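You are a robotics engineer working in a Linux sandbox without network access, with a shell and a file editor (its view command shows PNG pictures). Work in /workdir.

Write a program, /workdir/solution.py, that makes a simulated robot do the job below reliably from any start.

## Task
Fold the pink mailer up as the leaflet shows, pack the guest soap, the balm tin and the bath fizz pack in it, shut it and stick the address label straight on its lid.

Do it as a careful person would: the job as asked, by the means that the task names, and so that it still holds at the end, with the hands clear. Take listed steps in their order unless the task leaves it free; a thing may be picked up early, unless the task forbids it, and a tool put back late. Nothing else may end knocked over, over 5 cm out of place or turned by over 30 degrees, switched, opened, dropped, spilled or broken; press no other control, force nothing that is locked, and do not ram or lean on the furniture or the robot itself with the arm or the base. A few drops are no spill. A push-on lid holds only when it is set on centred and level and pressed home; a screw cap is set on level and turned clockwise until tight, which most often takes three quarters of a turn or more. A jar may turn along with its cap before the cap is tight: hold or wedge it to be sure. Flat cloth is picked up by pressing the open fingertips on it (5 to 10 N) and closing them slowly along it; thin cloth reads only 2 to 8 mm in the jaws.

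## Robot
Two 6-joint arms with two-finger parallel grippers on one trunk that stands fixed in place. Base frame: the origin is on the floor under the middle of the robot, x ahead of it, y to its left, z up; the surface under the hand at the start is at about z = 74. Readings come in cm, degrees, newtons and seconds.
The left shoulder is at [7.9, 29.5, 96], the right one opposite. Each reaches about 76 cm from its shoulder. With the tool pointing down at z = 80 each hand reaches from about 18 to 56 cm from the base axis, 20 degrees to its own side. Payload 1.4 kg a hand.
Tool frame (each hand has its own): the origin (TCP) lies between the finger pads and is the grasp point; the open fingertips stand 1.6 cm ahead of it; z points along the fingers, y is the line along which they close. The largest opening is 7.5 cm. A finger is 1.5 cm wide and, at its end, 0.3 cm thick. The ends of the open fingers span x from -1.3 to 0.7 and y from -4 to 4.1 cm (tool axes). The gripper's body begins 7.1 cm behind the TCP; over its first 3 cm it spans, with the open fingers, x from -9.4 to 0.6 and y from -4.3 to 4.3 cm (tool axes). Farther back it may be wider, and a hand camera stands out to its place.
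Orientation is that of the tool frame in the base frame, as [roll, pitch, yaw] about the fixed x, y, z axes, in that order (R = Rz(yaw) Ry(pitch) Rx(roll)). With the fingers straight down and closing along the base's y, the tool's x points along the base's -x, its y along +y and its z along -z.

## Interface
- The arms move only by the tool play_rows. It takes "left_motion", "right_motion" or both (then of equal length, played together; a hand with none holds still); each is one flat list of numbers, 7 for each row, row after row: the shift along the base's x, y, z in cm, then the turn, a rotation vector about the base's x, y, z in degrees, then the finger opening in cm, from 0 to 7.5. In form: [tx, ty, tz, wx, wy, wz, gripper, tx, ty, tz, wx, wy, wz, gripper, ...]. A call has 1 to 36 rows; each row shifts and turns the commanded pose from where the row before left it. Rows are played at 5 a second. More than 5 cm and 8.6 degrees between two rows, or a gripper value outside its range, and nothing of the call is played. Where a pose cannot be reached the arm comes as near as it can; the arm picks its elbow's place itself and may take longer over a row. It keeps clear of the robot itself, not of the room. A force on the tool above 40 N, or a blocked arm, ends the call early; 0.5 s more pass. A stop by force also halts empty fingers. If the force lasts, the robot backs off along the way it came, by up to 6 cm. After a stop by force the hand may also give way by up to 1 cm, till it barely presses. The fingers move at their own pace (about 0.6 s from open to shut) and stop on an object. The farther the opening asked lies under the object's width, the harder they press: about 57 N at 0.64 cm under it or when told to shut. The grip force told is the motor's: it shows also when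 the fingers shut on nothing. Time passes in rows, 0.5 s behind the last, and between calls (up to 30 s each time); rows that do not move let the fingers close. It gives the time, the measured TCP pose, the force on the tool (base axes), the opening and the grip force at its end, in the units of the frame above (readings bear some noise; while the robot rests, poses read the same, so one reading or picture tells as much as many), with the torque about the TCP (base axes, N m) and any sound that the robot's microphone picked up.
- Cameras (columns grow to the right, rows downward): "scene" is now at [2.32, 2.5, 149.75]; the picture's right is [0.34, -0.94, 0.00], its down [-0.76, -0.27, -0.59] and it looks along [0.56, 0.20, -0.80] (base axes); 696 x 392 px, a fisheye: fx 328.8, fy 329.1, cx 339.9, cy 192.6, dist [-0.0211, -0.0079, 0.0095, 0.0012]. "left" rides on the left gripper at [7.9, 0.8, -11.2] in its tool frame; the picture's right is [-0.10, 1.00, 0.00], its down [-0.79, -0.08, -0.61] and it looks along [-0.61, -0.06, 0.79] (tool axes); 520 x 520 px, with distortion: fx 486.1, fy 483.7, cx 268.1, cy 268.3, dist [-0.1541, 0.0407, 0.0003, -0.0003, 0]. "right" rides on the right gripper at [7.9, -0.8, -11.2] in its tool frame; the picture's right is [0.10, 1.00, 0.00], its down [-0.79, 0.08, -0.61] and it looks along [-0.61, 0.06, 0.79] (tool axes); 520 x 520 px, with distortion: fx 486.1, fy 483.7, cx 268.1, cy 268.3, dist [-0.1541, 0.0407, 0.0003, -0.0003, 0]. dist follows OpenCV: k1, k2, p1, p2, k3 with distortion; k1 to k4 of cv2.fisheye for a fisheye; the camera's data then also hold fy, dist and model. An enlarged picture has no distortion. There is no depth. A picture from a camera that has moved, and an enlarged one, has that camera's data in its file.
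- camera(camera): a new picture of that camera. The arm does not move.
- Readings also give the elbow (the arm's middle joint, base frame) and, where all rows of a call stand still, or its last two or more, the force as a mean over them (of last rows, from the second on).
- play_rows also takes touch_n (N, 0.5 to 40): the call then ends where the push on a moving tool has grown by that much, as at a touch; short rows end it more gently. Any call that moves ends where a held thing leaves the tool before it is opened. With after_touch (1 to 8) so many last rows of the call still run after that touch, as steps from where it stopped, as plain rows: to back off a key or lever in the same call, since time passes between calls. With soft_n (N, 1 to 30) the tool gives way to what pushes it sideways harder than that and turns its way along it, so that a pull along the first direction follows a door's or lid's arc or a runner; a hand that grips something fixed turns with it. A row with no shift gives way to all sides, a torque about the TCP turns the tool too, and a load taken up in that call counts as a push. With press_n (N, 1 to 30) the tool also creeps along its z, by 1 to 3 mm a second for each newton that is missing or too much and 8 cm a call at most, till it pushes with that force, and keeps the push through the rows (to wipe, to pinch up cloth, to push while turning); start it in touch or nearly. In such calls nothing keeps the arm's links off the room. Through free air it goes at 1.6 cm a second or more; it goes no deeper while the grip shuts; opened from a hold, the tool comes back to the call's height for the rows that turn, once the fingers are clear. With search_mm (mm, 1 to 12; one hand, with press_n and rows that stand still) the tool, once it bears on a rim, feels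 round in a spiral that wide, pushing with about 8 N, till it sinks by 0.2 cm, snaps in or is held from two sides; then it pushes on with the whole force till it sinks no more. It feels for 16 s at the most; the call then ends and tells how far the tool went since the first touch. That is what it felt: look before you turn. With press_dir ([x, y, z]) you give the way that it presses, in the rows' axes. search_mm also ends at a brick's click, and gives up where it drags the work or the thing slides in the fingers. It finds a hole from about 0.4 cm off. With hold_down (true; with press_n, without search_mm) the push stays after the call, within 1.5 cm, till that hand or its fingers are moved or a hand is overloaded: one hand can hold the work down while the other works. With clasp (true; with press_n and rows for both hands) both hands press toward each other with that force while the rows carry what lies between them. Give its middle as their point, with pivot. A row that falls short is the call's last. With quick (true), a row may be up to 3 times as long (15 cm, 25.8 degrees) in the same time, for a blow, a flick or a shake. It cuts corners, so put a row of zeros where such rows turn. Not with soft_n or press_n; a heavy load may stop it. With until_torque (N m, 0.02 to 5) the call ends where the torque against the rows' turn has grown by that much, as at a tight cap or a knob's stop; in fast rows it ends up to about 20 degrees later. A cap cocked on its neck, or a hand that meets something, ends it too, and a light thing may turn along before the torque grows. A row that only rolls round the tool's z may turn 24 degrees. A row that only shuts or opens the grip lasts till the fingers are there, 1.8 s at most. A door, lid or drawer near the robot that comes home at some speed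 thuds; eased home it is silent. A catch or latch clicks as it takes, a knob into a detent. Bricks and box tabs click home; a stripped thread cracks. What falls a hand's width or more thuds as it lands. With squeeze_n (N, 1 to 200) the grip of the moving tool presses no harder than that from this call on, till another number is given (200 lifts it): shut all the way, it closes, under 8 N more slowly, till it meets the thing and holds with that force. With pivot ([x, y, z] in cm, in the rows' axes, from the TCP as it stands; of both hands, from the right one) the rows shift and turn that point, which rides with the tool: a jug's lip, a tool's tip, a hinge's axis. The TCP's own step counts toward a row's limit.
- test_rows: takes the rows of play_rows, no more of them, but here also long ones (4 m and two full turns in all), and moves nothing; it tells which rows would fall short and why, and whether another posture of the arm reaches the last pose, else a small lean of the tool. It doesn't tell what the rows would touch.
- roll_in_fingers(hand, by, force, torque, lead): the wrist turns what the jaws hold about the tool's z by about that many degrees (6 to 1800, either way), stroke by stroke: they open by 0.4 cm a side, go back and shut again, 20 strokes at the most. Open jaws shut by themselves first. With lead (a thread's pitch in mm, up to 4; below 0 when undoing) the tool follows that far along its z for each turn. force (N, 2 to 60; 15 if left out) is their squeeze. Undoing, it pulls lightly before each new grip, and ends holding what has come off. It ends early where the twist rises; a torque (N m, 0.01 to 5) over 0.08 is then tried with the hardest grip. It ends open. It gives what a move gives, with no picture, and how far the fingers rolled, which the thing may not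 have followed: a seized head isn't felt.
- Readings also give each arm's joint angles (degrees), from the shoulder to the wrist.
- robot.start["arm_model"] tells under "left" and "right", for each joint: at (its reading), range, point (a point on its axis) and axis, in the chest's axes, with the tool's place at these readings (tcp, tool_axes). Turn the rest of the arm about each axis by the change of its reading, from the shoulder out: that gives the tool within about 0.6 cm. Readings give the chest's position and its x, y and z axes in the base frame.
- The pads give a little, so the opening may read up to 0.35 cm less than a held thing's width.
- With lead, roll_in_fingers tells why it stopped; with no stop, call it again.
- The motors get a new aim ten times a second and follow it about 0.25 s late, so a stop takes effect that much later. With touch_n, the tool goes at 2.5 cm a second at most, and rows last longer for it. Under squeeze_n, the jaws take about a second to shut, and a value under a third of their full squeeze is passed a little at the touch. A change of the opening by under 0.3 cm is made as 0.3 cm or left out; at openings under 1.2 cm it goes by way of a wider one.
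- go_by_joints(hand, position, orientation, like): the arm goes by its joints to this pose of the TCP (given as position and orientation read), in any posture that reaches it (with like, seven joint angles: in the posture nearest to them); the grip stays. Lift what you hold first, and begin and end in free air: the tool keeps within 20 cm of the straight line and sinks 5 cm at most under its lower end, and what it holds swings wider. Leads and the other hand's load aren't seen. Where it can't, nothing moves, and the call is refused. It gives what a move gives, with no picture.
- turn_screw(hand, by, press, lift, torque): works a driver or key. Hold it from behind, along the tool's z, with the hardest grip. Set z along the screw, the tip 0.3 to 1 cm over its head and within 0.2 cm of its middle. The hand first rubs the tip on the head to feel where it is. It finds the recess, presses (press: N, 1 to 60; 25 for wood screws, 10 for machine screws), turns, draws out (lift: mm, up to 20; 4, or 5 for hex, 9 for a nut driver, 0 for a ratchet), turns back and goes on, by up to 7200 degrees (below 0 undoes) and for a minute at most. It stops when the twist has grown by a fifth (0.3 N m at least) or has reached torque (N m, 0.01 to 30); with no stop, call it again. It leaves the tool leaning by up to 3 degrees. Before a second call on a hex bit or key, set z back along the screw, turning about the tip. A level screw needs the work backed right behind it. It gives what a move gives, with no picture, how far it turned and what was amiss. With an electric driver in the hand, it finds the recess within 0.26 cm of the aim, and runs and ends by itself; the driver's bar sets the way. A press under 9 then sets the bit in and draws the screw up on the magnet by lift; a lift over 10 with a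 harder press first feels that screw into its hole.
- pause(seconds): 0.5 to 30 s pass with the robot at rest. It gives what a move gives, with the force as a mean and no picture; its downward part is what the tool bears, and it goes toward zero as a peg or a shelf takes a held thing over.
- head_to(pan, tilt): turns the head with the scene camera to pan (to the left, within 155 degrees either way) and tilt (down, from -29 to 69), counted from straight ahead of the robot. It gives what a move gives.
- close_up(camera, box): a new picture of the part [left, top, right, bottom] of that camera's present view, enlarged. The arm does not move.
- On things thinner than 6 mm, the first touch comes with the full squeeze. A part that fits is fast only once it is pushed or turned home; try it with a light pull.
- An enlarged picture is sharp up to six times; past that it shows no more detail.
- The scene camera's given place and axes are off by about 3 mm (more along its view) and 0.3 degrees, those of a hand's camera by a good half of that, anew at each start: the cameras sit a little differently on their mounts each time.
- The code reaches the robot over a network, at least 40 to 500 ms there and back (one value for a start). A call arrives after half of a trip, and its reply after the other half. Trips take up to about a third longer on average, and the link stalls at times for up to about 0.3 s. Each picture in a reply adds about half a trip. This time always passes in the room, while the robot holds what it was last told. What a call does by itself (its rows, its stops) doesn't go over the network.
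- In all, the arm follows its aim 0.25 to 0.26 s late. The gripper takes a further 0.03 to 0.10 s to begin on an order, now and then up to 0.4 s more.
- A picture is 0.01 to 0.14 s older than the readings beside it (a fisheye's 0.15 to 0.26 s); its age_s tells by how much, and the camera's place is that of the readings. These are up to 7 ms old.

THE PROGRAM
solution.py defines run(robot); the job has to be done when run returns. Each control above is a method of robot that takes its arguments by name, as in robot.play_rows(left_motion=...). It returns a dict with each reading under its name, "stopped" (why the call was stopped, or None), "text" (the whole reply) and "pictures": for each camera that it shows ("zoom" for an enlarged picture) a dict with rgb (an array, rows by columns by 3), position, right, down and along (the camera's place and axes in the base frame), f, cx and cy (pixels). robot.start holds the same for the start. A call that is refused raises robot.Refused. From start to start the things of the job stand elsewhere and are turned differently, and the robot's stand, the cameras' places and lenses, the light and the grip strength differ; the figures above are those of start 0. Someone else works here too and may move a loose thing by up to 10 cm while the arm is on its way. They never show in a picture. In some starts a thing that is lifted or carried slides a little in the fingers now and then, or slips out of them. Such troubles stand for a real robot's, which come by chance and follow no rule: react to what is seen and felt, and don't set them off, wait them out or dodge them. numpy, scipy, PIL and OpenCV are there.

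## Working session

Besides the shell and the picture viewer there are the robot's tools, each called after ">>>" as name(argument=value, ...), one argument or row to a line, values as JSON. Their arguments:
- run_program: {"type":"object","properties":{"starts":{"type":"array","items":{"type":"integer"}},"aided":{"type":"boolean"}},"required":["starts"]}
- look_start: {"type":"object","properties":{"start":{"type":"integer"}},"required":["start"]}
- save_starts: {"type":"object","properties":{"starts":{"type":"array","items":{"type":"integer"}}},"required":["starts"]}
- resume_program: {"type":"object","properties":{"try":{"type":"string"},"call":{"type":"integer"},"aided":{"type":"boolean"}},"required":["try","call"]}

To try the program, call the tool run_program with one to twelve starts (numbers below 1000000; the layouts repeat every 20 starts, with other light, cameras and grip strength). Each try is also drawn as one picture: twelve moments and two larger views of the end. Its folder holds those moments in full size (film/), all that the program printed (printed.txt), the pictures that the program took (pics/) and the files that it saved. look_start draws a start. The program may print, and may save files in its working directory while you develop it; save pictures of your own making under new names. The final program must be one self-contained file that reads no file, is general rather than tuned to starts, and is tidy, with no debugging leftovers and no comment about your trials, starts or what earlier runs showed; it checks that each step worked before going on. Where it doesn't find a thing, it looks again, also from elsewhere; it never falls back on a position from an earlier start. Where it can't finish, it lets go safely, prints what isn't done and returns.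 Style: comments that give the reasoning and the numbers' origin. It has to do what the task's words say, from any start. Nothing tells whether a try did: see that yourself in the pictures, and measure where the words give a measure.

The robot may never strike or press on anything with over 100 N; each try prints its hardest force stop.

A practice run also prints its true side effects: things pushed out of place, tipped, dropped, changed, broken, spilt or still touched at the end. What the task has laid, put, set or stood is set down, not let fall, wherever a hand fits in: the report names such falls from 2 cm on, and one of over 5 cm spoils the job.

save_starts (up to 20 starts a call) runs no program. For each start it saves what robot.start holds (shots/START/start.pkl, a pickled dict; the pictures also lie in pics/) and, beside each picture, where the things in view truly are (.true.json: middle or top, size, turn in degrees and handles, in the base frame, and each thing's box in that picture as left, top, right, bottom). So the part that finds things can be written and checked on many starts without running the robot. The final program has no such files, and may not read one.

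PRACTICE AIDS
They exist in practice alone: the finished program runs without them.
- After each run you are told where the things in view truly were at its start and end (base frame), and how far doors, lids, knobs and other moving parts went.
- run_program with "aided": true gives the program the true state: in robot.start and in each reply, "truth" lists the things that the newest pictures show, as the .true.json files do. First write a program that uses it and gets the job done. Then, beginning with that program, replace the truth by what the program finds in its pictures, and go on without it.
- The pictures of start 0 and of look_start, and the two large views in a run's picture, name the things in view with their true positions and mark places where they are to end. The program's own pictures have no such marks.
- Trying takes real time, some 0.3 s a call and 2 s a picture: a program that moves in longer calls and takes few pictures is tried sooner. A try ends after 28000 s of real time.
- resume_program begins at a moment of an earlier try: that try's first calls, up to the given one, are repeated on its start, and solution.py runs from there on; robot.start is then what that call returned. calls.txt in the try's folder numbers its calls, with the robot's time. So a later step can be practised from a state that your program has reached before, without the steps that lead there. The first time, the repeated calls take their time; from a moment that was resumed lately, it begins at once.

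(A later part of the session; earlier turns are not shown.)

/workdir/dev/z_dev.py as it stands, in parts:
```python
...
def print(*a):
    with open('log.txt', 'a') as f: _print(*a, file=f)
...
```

View /workdir/pics/m.png

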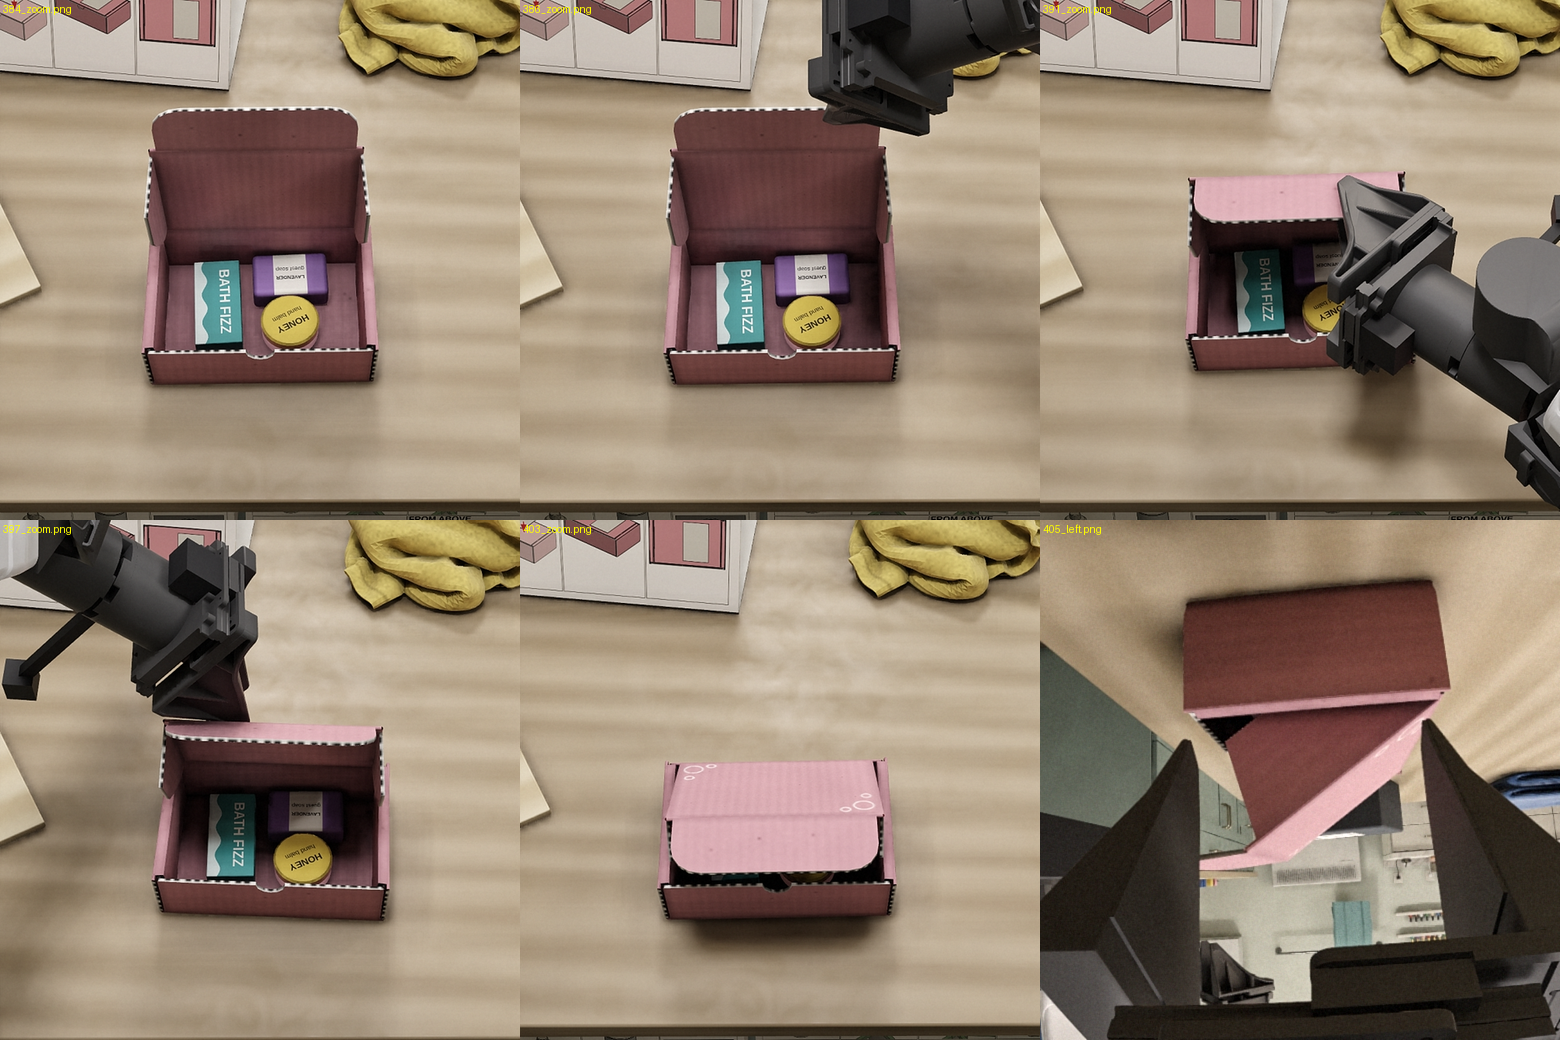

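```bash
cd /workdir && cat > tuckstat.py <<'E'
import glob,re,sys
for f in sorted(glob.glob('runs/1[2-9]*_start*/log.txt')):
    L=open(f).read().split('\n')
    idx=[i for i,l in enumerate(L) if 'tuck flap' in l and re.match(r'\d+ r\[',l)]
    if not idx: continue
    i=idx[0]; out=[]
    for l in L[i:i+16]:
        m=re.match(r'(\d+) ([rl@])',l)
        if not m: continue
        lid=re.search(r'Lid[=~](-?\d+)',l); t=re.search(r'tuck flap[=~](\d+)',l)
        out.append(f"{m[2]}{lid[1] if lid else '_'}/{t[1] if t else '_'}")
        if m[2]=='l' and t: break
    print(f.split('/')[1],' '.join(out))
E
python3 tuckstat.py | tail -75
```

```text
120_start21 r7/70 r7/72 r_/82 r_/91 r6/119 r5/116 @5/116 l_/128
120_start23 r5/73 r5/74 r_/84 r_/93 r3/111 r3/112 @3/112 l5/122
120_start25 r8/70 r8/71 r4/80 r4/81 r5/89 r5/97 r6/100 r5/92 @5/92 l6/116
120_start31 r8/69 r8/71 r4/79 r4/82 r4/85 r4/87 r4/92 r4/92 @4/92 l4/116
120_start33 r8/69 r8/71 r4/79 r4/81 r4/84 r4/90 r4/95 r_/_ @4/95 l6/114
120_start35 r6/72 r6/73 r_/88 r_/101 r4/117 r4/111 @4/111 l4/126
120_start37 r8/69 r8/70 r5/77 r5/78 r5/80 r5/80 r_/_ r_/_ @5/80 r_/46 r_/46 @_/46 r_/46 @_/46
120_start38 r5/74 r5/75 r_/86 r_/105 r_/113 @_/113 l4/125
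120_start39 r4/75 r4/78 r_/112 r3/116 @3/117 l_/133
133_start50 r9/68 r9/69 r6/75 r6/77 r6/79 r6/80 r_/_ r6/79 @6/79 l6/114
133_start55 r6/72 r6/74 r_/84 r_/109 r_/107 @_/107 l4/124
133_start56 r_/78 r_/80 r_/111 r_/121 @_/121 l_/135
133_start57 r6/72 r6/74 r_/83 r_/87 r3/110 r3/112 @3/112 l_/131
134_start60 r6/73 r6/74 r_/90 r_/102 r4/113 @4/113 l4/128
134_start61 r8/70 r8/71 r_/83 r_/94 r6/121 r4/112 @4/112 l4/126
134_start63 r8/69 r8/70 r4/76 r4/79 r5/80 r5/81 r_/_ r5/78 @5/78 r_/45 r_/45 @_/45 r_/45 @_/45
134_start64 r6/72 r6/73 r_/80 r_/82 r3/88 r3/89 r3/90 r3/90 @3/90 l4/119
134_start65 r5/73 r5/74 r_/84 r_/91 r3/110 r3/115 @3/115 l_/131
134_start66 r5/73 r5/74 r_/85 r_/102 r4/121 r3/117 @3/117 l3/126
134_start67 r5/3 l5/3
134_start68 r6/72 r_/_ r_/83 r_/85 r_/97 r3/110 r_/100 @_/99 l4/123
134_start69 r6/71 r6/73 r_/90 r3/104 r4/110 @4/110 l5/120
134_start72 r6/73 r6/75 r_/88 r_/102 r5/122 r_/64 @_/64 r_/_ r_/64 @_/64 r_/64 @_/64 r4/98 r5/107
134_start74 r6/72 r6/74 r_/83 r_/85 r3/107 r4/112 @4/112 l_/_ l3/125
140_start231 r3/76 r3/78 r_/89 r_/102 r_/118 r_/_ @_/118 l_/129
140_start237 r4/75 r4/77 r_/87 r_/99 r_/128 r_/66 @_/66 r_/_ r_/66 @_/66 r_/66 @_/66 r4/97 r5/106
140_start246 r6/5 l_/_ l_/_ l_/_ r_/_ r_/_ r_/_ r_/_ r_/_ r_/_ r_/_ r_/_ r_/_ r_/_ r_/_ r_/_
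141_start227 r9/69 r9/70 r4/79 r5/84 r6/88 r6/90 r6/92 r6/88 @6/88 l7/116
141_start246 r7/71 r7/73 r_/85 r5/115 r_/64 @_/64 r_/_ r_/64 @_/64 r_/64 @_/64 r4/96 r4/103
141_start62 r5/73 r5/74 r_/92 r_/102 r_/107 @_/107 l_/107
141_start70 r7/72 r7/73 r_/93 r4/107 r4/110 @4/110 l4/122
141_start71 r5/74 r5/76 r_/91 r_/106 r3/116 @3/116 l3/128
141_start73 r4/76 r4/77 r_/102 r_/115 @_/116 l4/136
141_start75 r6/72 r6/74 r_/85 r_/100 r4/109 @4/109 l5/123
141_start76 r3/76 r3/77 r_/87 r_/98 r_/107 @_/107 l_/131
141_start78 r6/72 r6/74 r_/81 r_/84 r3/96 r3/94 @3/94 l4/121
141_start82 r6/72 r6/74 r_/87 r_/103 r3/112 @3/112 l5/128
142_start77 r4/74 r3/76 r_/91 r_/105 r_/114 @_/114 l3/125
142_start79 r5/74 r5/75 r_/86 r_/103 r_/111 @_/111 l4/125
142_start80 r7/70 r7/72 r3/82 r3/94 r4/102 @4/102 l4/125
142_start81 r6/72 r6/74 r_/85 r_/109 r4/117 @4/117 l5/128
142_start84 r3/76 r3/77 r_/104 r_/113 @_/114 l3/131
142_start85 r7/71 r7/73 r_/88 r3/102 r4/108 @4/108 l5/122
142_start87 r6/72 r6/74 r_/85 r_/104 r4/118 @4/118 l4/128
142_start88 r7/71 r7/72 r_/84 r_/91 r5/118 r3/110 @3/110 l4/123
146_start207 r5/74 r5/76 r_/103 r3/112 r3/115 @3/115 l3/128
146_start89 r5/73 r5/75 r_/91 r_/101 r_/106 @_/106 l3/122
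146_start90 r7/71 r7/72 r_/84 r3/96 r4/106 @4/106 l5/123
146_start91 r6/71 r6/72 r_/83 r_/89 r4/111 r4/106 @4/106 l5/119
146_start92 r6/72 r6/74 r_/86 r_/103 r4/112 @4/112 l3/129
146_start93 r7/71 r7/73 r_/87 r_/96 r3/104 @3/104 l5/122
146_start94 r4/75 r4/77 r_/90 r_/107 r_/117 @_/117 l3/128
146_start95 r6/73 r6/75 r_/92 r3/111 r3/110 @3/110 l4/128
146_start96 r_/77 r_/79 r_/113 r_/119 @_/120 l_/133
146_start97 r4/74 r4/76 r_/98 r_/104 @_/104 l_/136
146_start98 r4/75 r4/77 r_/99 r_/107 @_/107 l_/132
146_start99 r18/55 r18/57 r20/57 r_/_ @20/57 l_/_ l41/32
```

```bash
cd /workdir && cat dev/d_watch.py | sed -n 1,50p; grep -n "LID_STATES" -r dev/*.py
```

```text
# ---- Keeping track ---------------------------------------------------------------------------------------------------------------------------------

# After a try at shutting: untouched, with the tuck creased, sprung half open, shut.
LID_STATES = [{"lid": lid, "tuck": tuck} for lid, tuck in ((0, 0), (0, 68), (50, 75), (90, 89))]


class Watch(Rig):
    """Keeps track of the mailer (box, angles), of the things to handle (places) and of all that is in the way (things)."""

    def hiding(self):
        """The robot's bodies that may hide things from the head."""
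        return [part for arm in self.arm.values() for part in arm.parts] + TRUNK[:1]

    def look(self, *loose, behind=()):
        """Find the mailer anew, with the angles of the loose panels, also where it is partly behind some bodies. Gives how far it is from where it
        was expected. A far jump has to be confirmed by a second picture; the third is a wide one."""
        expected, guesses = self.box, LID_STATES if "tuck" in loose else [{}]
        if len(self.rolled) == 2 and self.angles["lid"] < 45 and "lid" not in loose:
            loose = "lid", *loose
        for radius in (21, 21, 40, 21):
            likeness = Likeness(self.zoom(apply(self.box, (4, 0, 3)), radius), self.wood["scene"], [*self.hiding(), *behind])
            fits = [likeness.fit(self.box, self.angles | guess, loose) for guess in guesses]
            before, (self.box, angles) = self.box, max(fits, key=lambda fit: likeness.score(*fit))
            if radius < 30 and apart(before, self.box) < 6 and likeness.share(self.box, angles) > 0.6:
                self.angles = angles
                return apart(expected, self.box)
        raise Failed("the mailer is not to be seen")

    def approach(self, hand, *path):
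        """Bring a hand near the mailer. Unless the other one holds it, someone may have moved it meanwhile."""
        self.go(hand, TRAVEL, *path, rest=0)
        if self.arm[OTHER[hand]].goal[2, 3] > self.table + 20 and self.look() > 1.5:
            raise Failed("the mailer has been moved")

    def support(self, name, place):
        """The height of what a thing lies on at that place: feeder, board, table or the mailer's base."""
        if name == LABEL:
            return self.table + 7.5
        if self.board is None or within(self.board, place, 11.5, 6):
            return self.table + 0.8
        return self.table + CARD * within(self.box, place, 5.6, 8.8)

    def note(self, name, place):
        self.places[name] = place
        self.things["feeder" if name == LABEL else name] = apply(place, FEEDER if name == LABEL else BODIES[name])
        return place

    def table_view(self):
dev/d_watch.py:6:LID_STATES = [{"lid": lid, "tuck": tuck} for lid, tuck in ((0, 0), (0, 68), (50, 75), (90, 89))]
dev/d_watch.py:19:        expected, guesses = self.box, LID_STATES if "tuck" in loose else [{}]
```

```bash
cd /workdir && for r in 146_start99 146_start98 141_start227 133_start50 134_start63 146_start90; do echo == $r; n=$(grep -n "tuck flap" runs/$r/log.txt | grep " r\[" | head -1 | cut -d: -f1); sed -n "$((n-2)),$((n+4))p" runs/$r/log.txt | sed -E 's/ (B|F|LBe|LFe|Li|Lo|Lt|RBe|RFe|Ri|Ro|Rt|Lw|Rw)[=~][0-9]+//g' | cut -c1-170; done; grep -c . runs/146_start99/log.txt; sed -n 336,345p runs/146_start99/calls.txt; grep -i "slid\|slip" runs/146_start99/*.txt | head
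```

```text
== 146_start99
338 r[ 6.1 -3.7 23.7] e[-0.3 0.1 0. ] r[0 1 0] f[ 1.2 0.4 -0.1] w4.0/0 box[-0.4 -0. 0.1] -0/0 Lid=4
339 @ 386 box[-0.4 -0. 0.1] -0/0 Lid=4
340 r[ 1.7 -4. 16. ] e[-0.2 -0.2 -0.9] r[-1 2 0] f[ 0.3 -0.4 -1.9] w3.1/1 box[ 0.6 -0. 0.1] -0/0 Lid=18 tuck flap=55
341 r[ 1.7 -4. 15.8] e[-0.1 -0.2 -0.6] r[0 1 0] f[ 2.1 0.6 -3.4] w3.1/2 box[ 0.6 -0. 0.1] -0/0 Lid=18 tuck flap=57
342 r[ 2.5 -3.6 15.6] e[0.2 0.2 0.8] r[ 1 -1 0] f[-0.5 -1.3 -3.3] w3.1/1 box[1. 0.1 0.1] 1/0 Lid=20 tuck flap=57
343 r[ 2.5 -3.6 15.5] e[0.2 0.2 0.7] r[ 1 -1 0] f[-0.6 -1.5 -4.2] w3.1/2
   SEE 344 [0.1 0.3 0.6] tuck:57>107
== 146_start98
341 r[ 7.5 -3.9 23.8] e[-0.2 -0.1 0.1] r[0 1 0] f[ 1.5 1.2 -0.9] w4.0/0 box[-0.6 -0.3 0.1] 0/0
342 @ 389 box[-0.6 -0.3 0.1] 0/0
343 r[ 3.2 -4. 16.9] e[ 0.1 -0.2 -0. ] r[0 1 0] f[ 0.6 0.2 -2.6] w3.1/2 box[ 1. -0.2 0.1] 0/0 Lid=4 tuck flap=75
344 r[ 3.2 -4. 16.7] e[ 0.2 -0.2 0.3] r[0 0 0] f[ 1.6 0.7 -4.1] w3.1/2 box[ 1. -0.2 0.1] 0/0 Lid=4 tuck flap=77
345 r[ 4. -4.1 15.8] e[ 0.5 -0.3 0.9] r[ 0 -1 -1] f[-0.2 -0.2 -4.4] w3.1/2 box[ 1. -0.2 0.2] 0/0 tuck flap=99
346 r[ 3.9 -4.1 15.3] e[ 0.4 -0.3 0.4] r[ 0 -1 0] f[ 0.1 -0.1 -4.5] w3.1/3 box[ 1. -0.2 0.1] 0/0 tuck flap=107
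347 @ 394 box[-0.6 -0.4 0.1] 0/0 tuck flap=107
== 141_start227
386 r[ 8. -3.8 24.2] e[ 0.5 -0. 0.4] r[ 0 -1 0] f[-0.5 0.1 0. ] w3.9/0 box[-0.7 0.2 0.1] -0/0
387 @ 438 box[-0.7 0.2 0.1] -1/0
388 r[ 3.2 -3.8 16.9] e[ 0.2 -0. -0. ] r[0 0 0] f[-0.9 -1.1 -2.9] w3.0/2 box[1. 0. 0.1] 0/0 Lid=9 tuck flap=69
389 r[ 3.2 -3.8 16.8] e[0.2 0. 0.4] r[ 1 -1 0] f[ 0.6 -0.2 -4.5] w3.0/2 box[1. 0. 0.1] 0/0 Lid=9 tuck flap=70
390 r[ 4.2 -3.7 16.6] e[0.8 0.1 1.8] r[ 1 -3 0] f[-2.8 -2.1 -5.4] w3.0/2 box[1. 0. 0.1] 0/0 Lid=4 tuck flap=79
391 r[ 3.9 -3.7 16.3] e[0.5 0.1 1.4] r[ 1 -3 0] f[ 0. -0.7 -6.9] w3.0/4 box[1. 0. 0.2] 0/0 Lid=5 tuck flap=84
392 r[ 3.8 -3.8 16. ] e[0.4 0. 1.2] r[ 1 -3 0] f[ 1.4 0. -7.2] w3.0/4 box[1. 0. 0.2] 0/0 Lid=6 tuck flap=88
== 133_start50
366 r[ 7.2 -3.6 23.7] e[-0.2 0.2 -0.1] r[0 0 0] f[-0.9 -1.3 1.5] w3.9/0 box[-0.3 0.3 0.1] 0/0
367 @ 416 box[-0.4 0.3 0.1] 0/0
368 r[ 2.8 -3.9 16.5] e[-0.1 -0.1 -0.4] r[0 1 0] f[ 0.5 -0.2 -2.5] w3.0/2 box[0.6 0.2 0.1] 1/0 Lid=9 tuck flap=68
369 r[ 2.8 -3.9 16.4] e[-0. -0.1 -0. ] r[0 0 0] f[ 1.7 0.6 -4.3] w3.0/2 box[0.6 0.2 0.1] 1/0 Lid=9 tuck flap=69
370 r[ 3.6 -3.7 16.3] e[0.3 0.1 1.4] r[ 1 -2 0] f[ 0.5 -0.3 -5. ] w3.0/2 box[0.6 0.2 0.1] 1/0 Lid=6 tuck flap=75
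371 r[ 3.6 -3.7 16.1] e[0.3 0.1 1.2] r[ 1 -2 0] f[ 0.8 -0.3 -6.3] w3.0/3 box[0.6 0.2 0.2] 1/0 Lid=6 tuck flap=77
372 r[ 3.5 -3.7 15.9] e[0.2 0.1 1. ] r[ 1 -2 0] f[ 1.5 -0.1 -7. ] w3.0/4 box[0.6 0.2 0.1] 1/0 Lid=6 tuck flap=79
== 134_start63
355 r[ 7. -3.5 23.7] e[-0.4 0.3 -0. ] r[0 0 0] f[-2.1 -2.8 2.4] w4.0/0 box[ 0.3 -0.3 0.1] 0/0
356 @ 404 box[ 0.3 -0.4 0.1] -0/0
357 r[ 2.7 -3.6 16.5] e[-0.2 0.2 -0.4] r[0 1 0] f[ 1.8 -0.4 -2.5] w3.0/1 box[ 1.2 -0.6 0.1] 1/0 Lid=8 tuck flap=69
358 r[ 2.7 -3.7 16.4] e[-0.2 0.1 -0.1] r[0 0 0] f[ 3.4 0.7 -4.3] w3.0/1 box[ 1.2 -0.6 0.1] 1/0 Lid=8 tuck flap=70
359 r[ 3.5 -3.5 16.3] e[0.3 0.3 1.4] r[ 1 -2 0] f[ 0.6 -0.9 -4.9] w3.1/3 box[ 1.2 -0.6 0.1] 1/0 Lid=4 tuck flap=76
360 r[ 3.5 -3.5 16. ] e[0.2 0.3 1.1] r[ 1 -2 0] f[ 1.7 -0.7 -6.2] w3.1/3 box[ 1.2 -0.6 0.2] 1/0 Lid=4 tuck flap=79
361 r[ 3.4 -3.5 15.8] e[0.1 0.3 1. ] r[ 1 -2 0] f[ 2.6 -0.4 -6.7] w3.1/4 box[ 1.2 -0.6 0.2] 1/0 Lid=5 tuck flap=80
== 146_start90
348 r[ 7.4 -3.6 23.8] e[-0.1 0.2 0. ] r[0 1 0] f[-0.1 -0.5 0.8] w4.0/0 box[-0.5 0.1 0.1] -0/0
349 @ 397 box[-0.5 0.1 0.1] -0/0
350 r[ 2.8 -3.7 16.7] e[-0.1 0.1 -0.3] r[0 0 0] f[ 0.3 -0.7 -3. ] w3.0/2 box[0.8 0.1 0.1] 1/0 Lid=7 tuck flap=71
351 r[ 2.9 -3.7 16.5] e[0. 0.1 0.1] r[0 0 0] f[ 0.6 -0.5 -4.3] w3.0/1 box[0.8 0.1 0.1] 1/0 Lid=7 tuck flap=72
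352 r[ 3.9 -3.6 16.3] e[0.6 0.2 1.4] r[ 1 -3 0] f[-3.1 -2.5 -4.9] w3.0/2 box[0.8 0.1 0.2] 1/0 tuck flap=84
353 r[ 3.6 -3.6 15.5] e[0.3 0.2 0.7] r[ 1 -1 0] f[-0.8 -1.6 -5.7] w3.0/3 box[0.8 0.1 0.1] 1/0 Lid=3 tuck flap=96
354 r[ 3.6 -3.7 15.1] e[0.2 0.1 0.3] r[ 1 -1 0] f[-1.3 -1.7 -4.4] w3.0/2 box[0.8 0.1 0.1] 1/0 Lid=4 tuck flap=106
365
336 704.1 s play_rows
337 704.3 s close_up
338 710.3 s play_rows
339 710.5 s close_up
340 717.2 s play_rows
341 718.1 s play_rows
342 719.2 s play_rows
343 720.2 s play_rows
344 720.4 s close_up
345 725.9 s play_rows
```

```bash
cd /workdir && cat dev/b_model.py | sed -n 1,97p
```

```text
# ---- Models of the mailer, the cameras and the robot -----------------------------------------------------------------------------------------------

# The card's thickness, as the jaws read it.
CARD = 0.26


def _mirrored(half):
    return half + [(u, -v) for u, v in reversed(half)]


def _panels():
    """For each panel: its parent, a point and the axis of its crease, and its outline in the flat blank, measured in enlarged pictures."""
    notch = [(-11.05 + 1.1 * np.cos(a), 1.1 * np.sin(a)) for a in np.radians([90, 65, 40, 15])]
    ear = [(5.95, 8.48), (5.95, 13.45), (6.3, 13.8), (9.2, 13.8), (10.6, 11.4), (10.8, 8.48)]
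    P = {
        "base": (None, (0, 0), None, _mirrored([(5.65, 8.83), (-5.65, 8.83)])),
        "front": ("base", (-5.65, 0), Y, _mirrored([(-5.65, 8.6), (-11.05, 8.6)] + notch)),
        "back": ("base", (5.65, 0), -Y, _mirrored([(5.65, 8.6), (11.0, 8.6)])),
        "lid": ("back", (10.96, 0), -Y, _mirrored([(10.96, 7.83), (22.1, 7.83)])),
        "tuck": ("lid", (21.96, 0), -Y, _mirrored([(21.96, 7.35), (24.9, 7.35), (25.9, 7.05), (26.65, 6.3), (26.95, 5.3)])),
    }
    for hand, s in SIDE.items():
        def side(points, su=1):
            return [(su * u, s * v) for u, v in points]
        P[hand + " outer"] = ("base", (0, s * 8.83), s * X, side([(5.78, 8.83), (5.78, 14.24), (-5.78, 14.24), (-5.78, 8.83)]))
        P[hand + " top"] = (hand + " outer", (0, s * 14.12), s * X, side([(5.38, 14.12), (5.38, 14.82), (-5.38, 14.82), (-5.38, 14.12)]))
        P[hand + " inner"] = (hand + " top", (0, s * 14.82), s * X, side([(5.38, 14.82), (5.15, 20.02), (-5.15, 20.02), (-5.38, 14.82)]))
        P[hand + " front ear"] = ("front", (0, s * 8.48), s * X, side(ear, -1))
        P[hand + " back ear"] = ("back", (0, s * 8.48), s * X, side(ear))
        P[hand + " wing"] = ("lid", (0, s * 7.7), s * X, side(
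            [(11.25, 7.7), (11.45, 8.7), (12.3, 9.85), (13.9, 11.1), (16.0, 12.2), (19.95, 12.2), (21.45, 7.7)]))
    return P


PANELS = _panels()


def panel_poses(angles):
    """The pose that takes each panel from the flat blank to where it is, given the angles of the creases."""
    out = {}
    for name, (parent, pivot, axis, _) in PANELS.items():
        out[name] = pose(p=(0, 0, CARD / 2)) if parent is None else out[parent] @ about((*pivot, 0), axis, angles.get(name, 0))
    return out


def halved(image):
    return cv2.resize(image, None, fx=0.5, fy=0.5, interpolation=cv2.INTER_AREA)


class View:
    """A picture with its camera: T is the pose, f and c are focal lengths and centre, k is the distortion."""

    def __init__(self, pic):
        self.rgb = np.asarray(pic["rgb"], np.float32)
        axes = np.c_[pic["right"], pic["down"], pic["along"]]
        self.T = pose(Rot.from_matrix(axes).as_matrix(), pic["position"])
        self.f, self.c = np.array([pic["f"], pic.get("fy", pic["f"])]), np.array([pic["cx"], pic["cy"]])
        self.model, self.k = pic.get("model"), pic.get("dist")

    def pixels(self, cam):
        """Pixels of points given in the camera's own frame."""
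        xy = cam[..., :2] / np.maximum(cam[..., 2:], 1e-3)
        r2 = (xy ** 2).sum(-1, keepdims=True) + 1e-12
        if self.model == "fisheye":
            t = np.arctan(np.sqrt(r2))
            xy = xy * t * np.polyval([*self.k[3::-1], 1], t * t) / np.sqrt(r2)
        elif self.model:
            r2 = np.minimum(r2, 1.5)
            xy = xy * (1 + self.k[0] * r2 + self.k[1] * r2 ** 2 + self.k[4] * r2 ** 3)
        return xy * self.f + self.c

    def project(self, pts):
        return self.pixels(apply(inv(self.T), pts))

    def on_level(self, px, z):
        """Where the ray through a pixel of an enlarged picture, which has no distortion, meets the height z."""
        ray = self.T[:3, :3] @ np.r_[(px - self.c) / self.f, 1]
        return self.T[:3, 3] + ray * (z - self.T[2, 3]) / ray[2]

    def from_above(self, x, y, z, image=None):
        """The picture, or an image of the same size, spread on a level grid."""
        return self.sample(self.project(np.stack([x, y, np.full_like(x, z)], -1)), image)

    def halved(self):
        view = copy.copy(self)
        view.rgb, view.f, view.c = halved(self.rgb), self.f / 2, self.c / 2 - 0.25
        return view

    def inside(self, px, margin=2):
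        h, w = self.rgb.shape[:2]
        return (px[..., 0] >= margin) & (px[..., 0] < w - 1 - margin) & (px[..., 1] >= margin) & (px[..., 1] < h - 1 - margin)

    def sample(self, px, image=None):
        px = np.asarray(px, np.float32)
        return cv2.remap(self.rgb if image is None else image, px[..., 0], px[..., 1], cv2.INTER_LINEAR)
```

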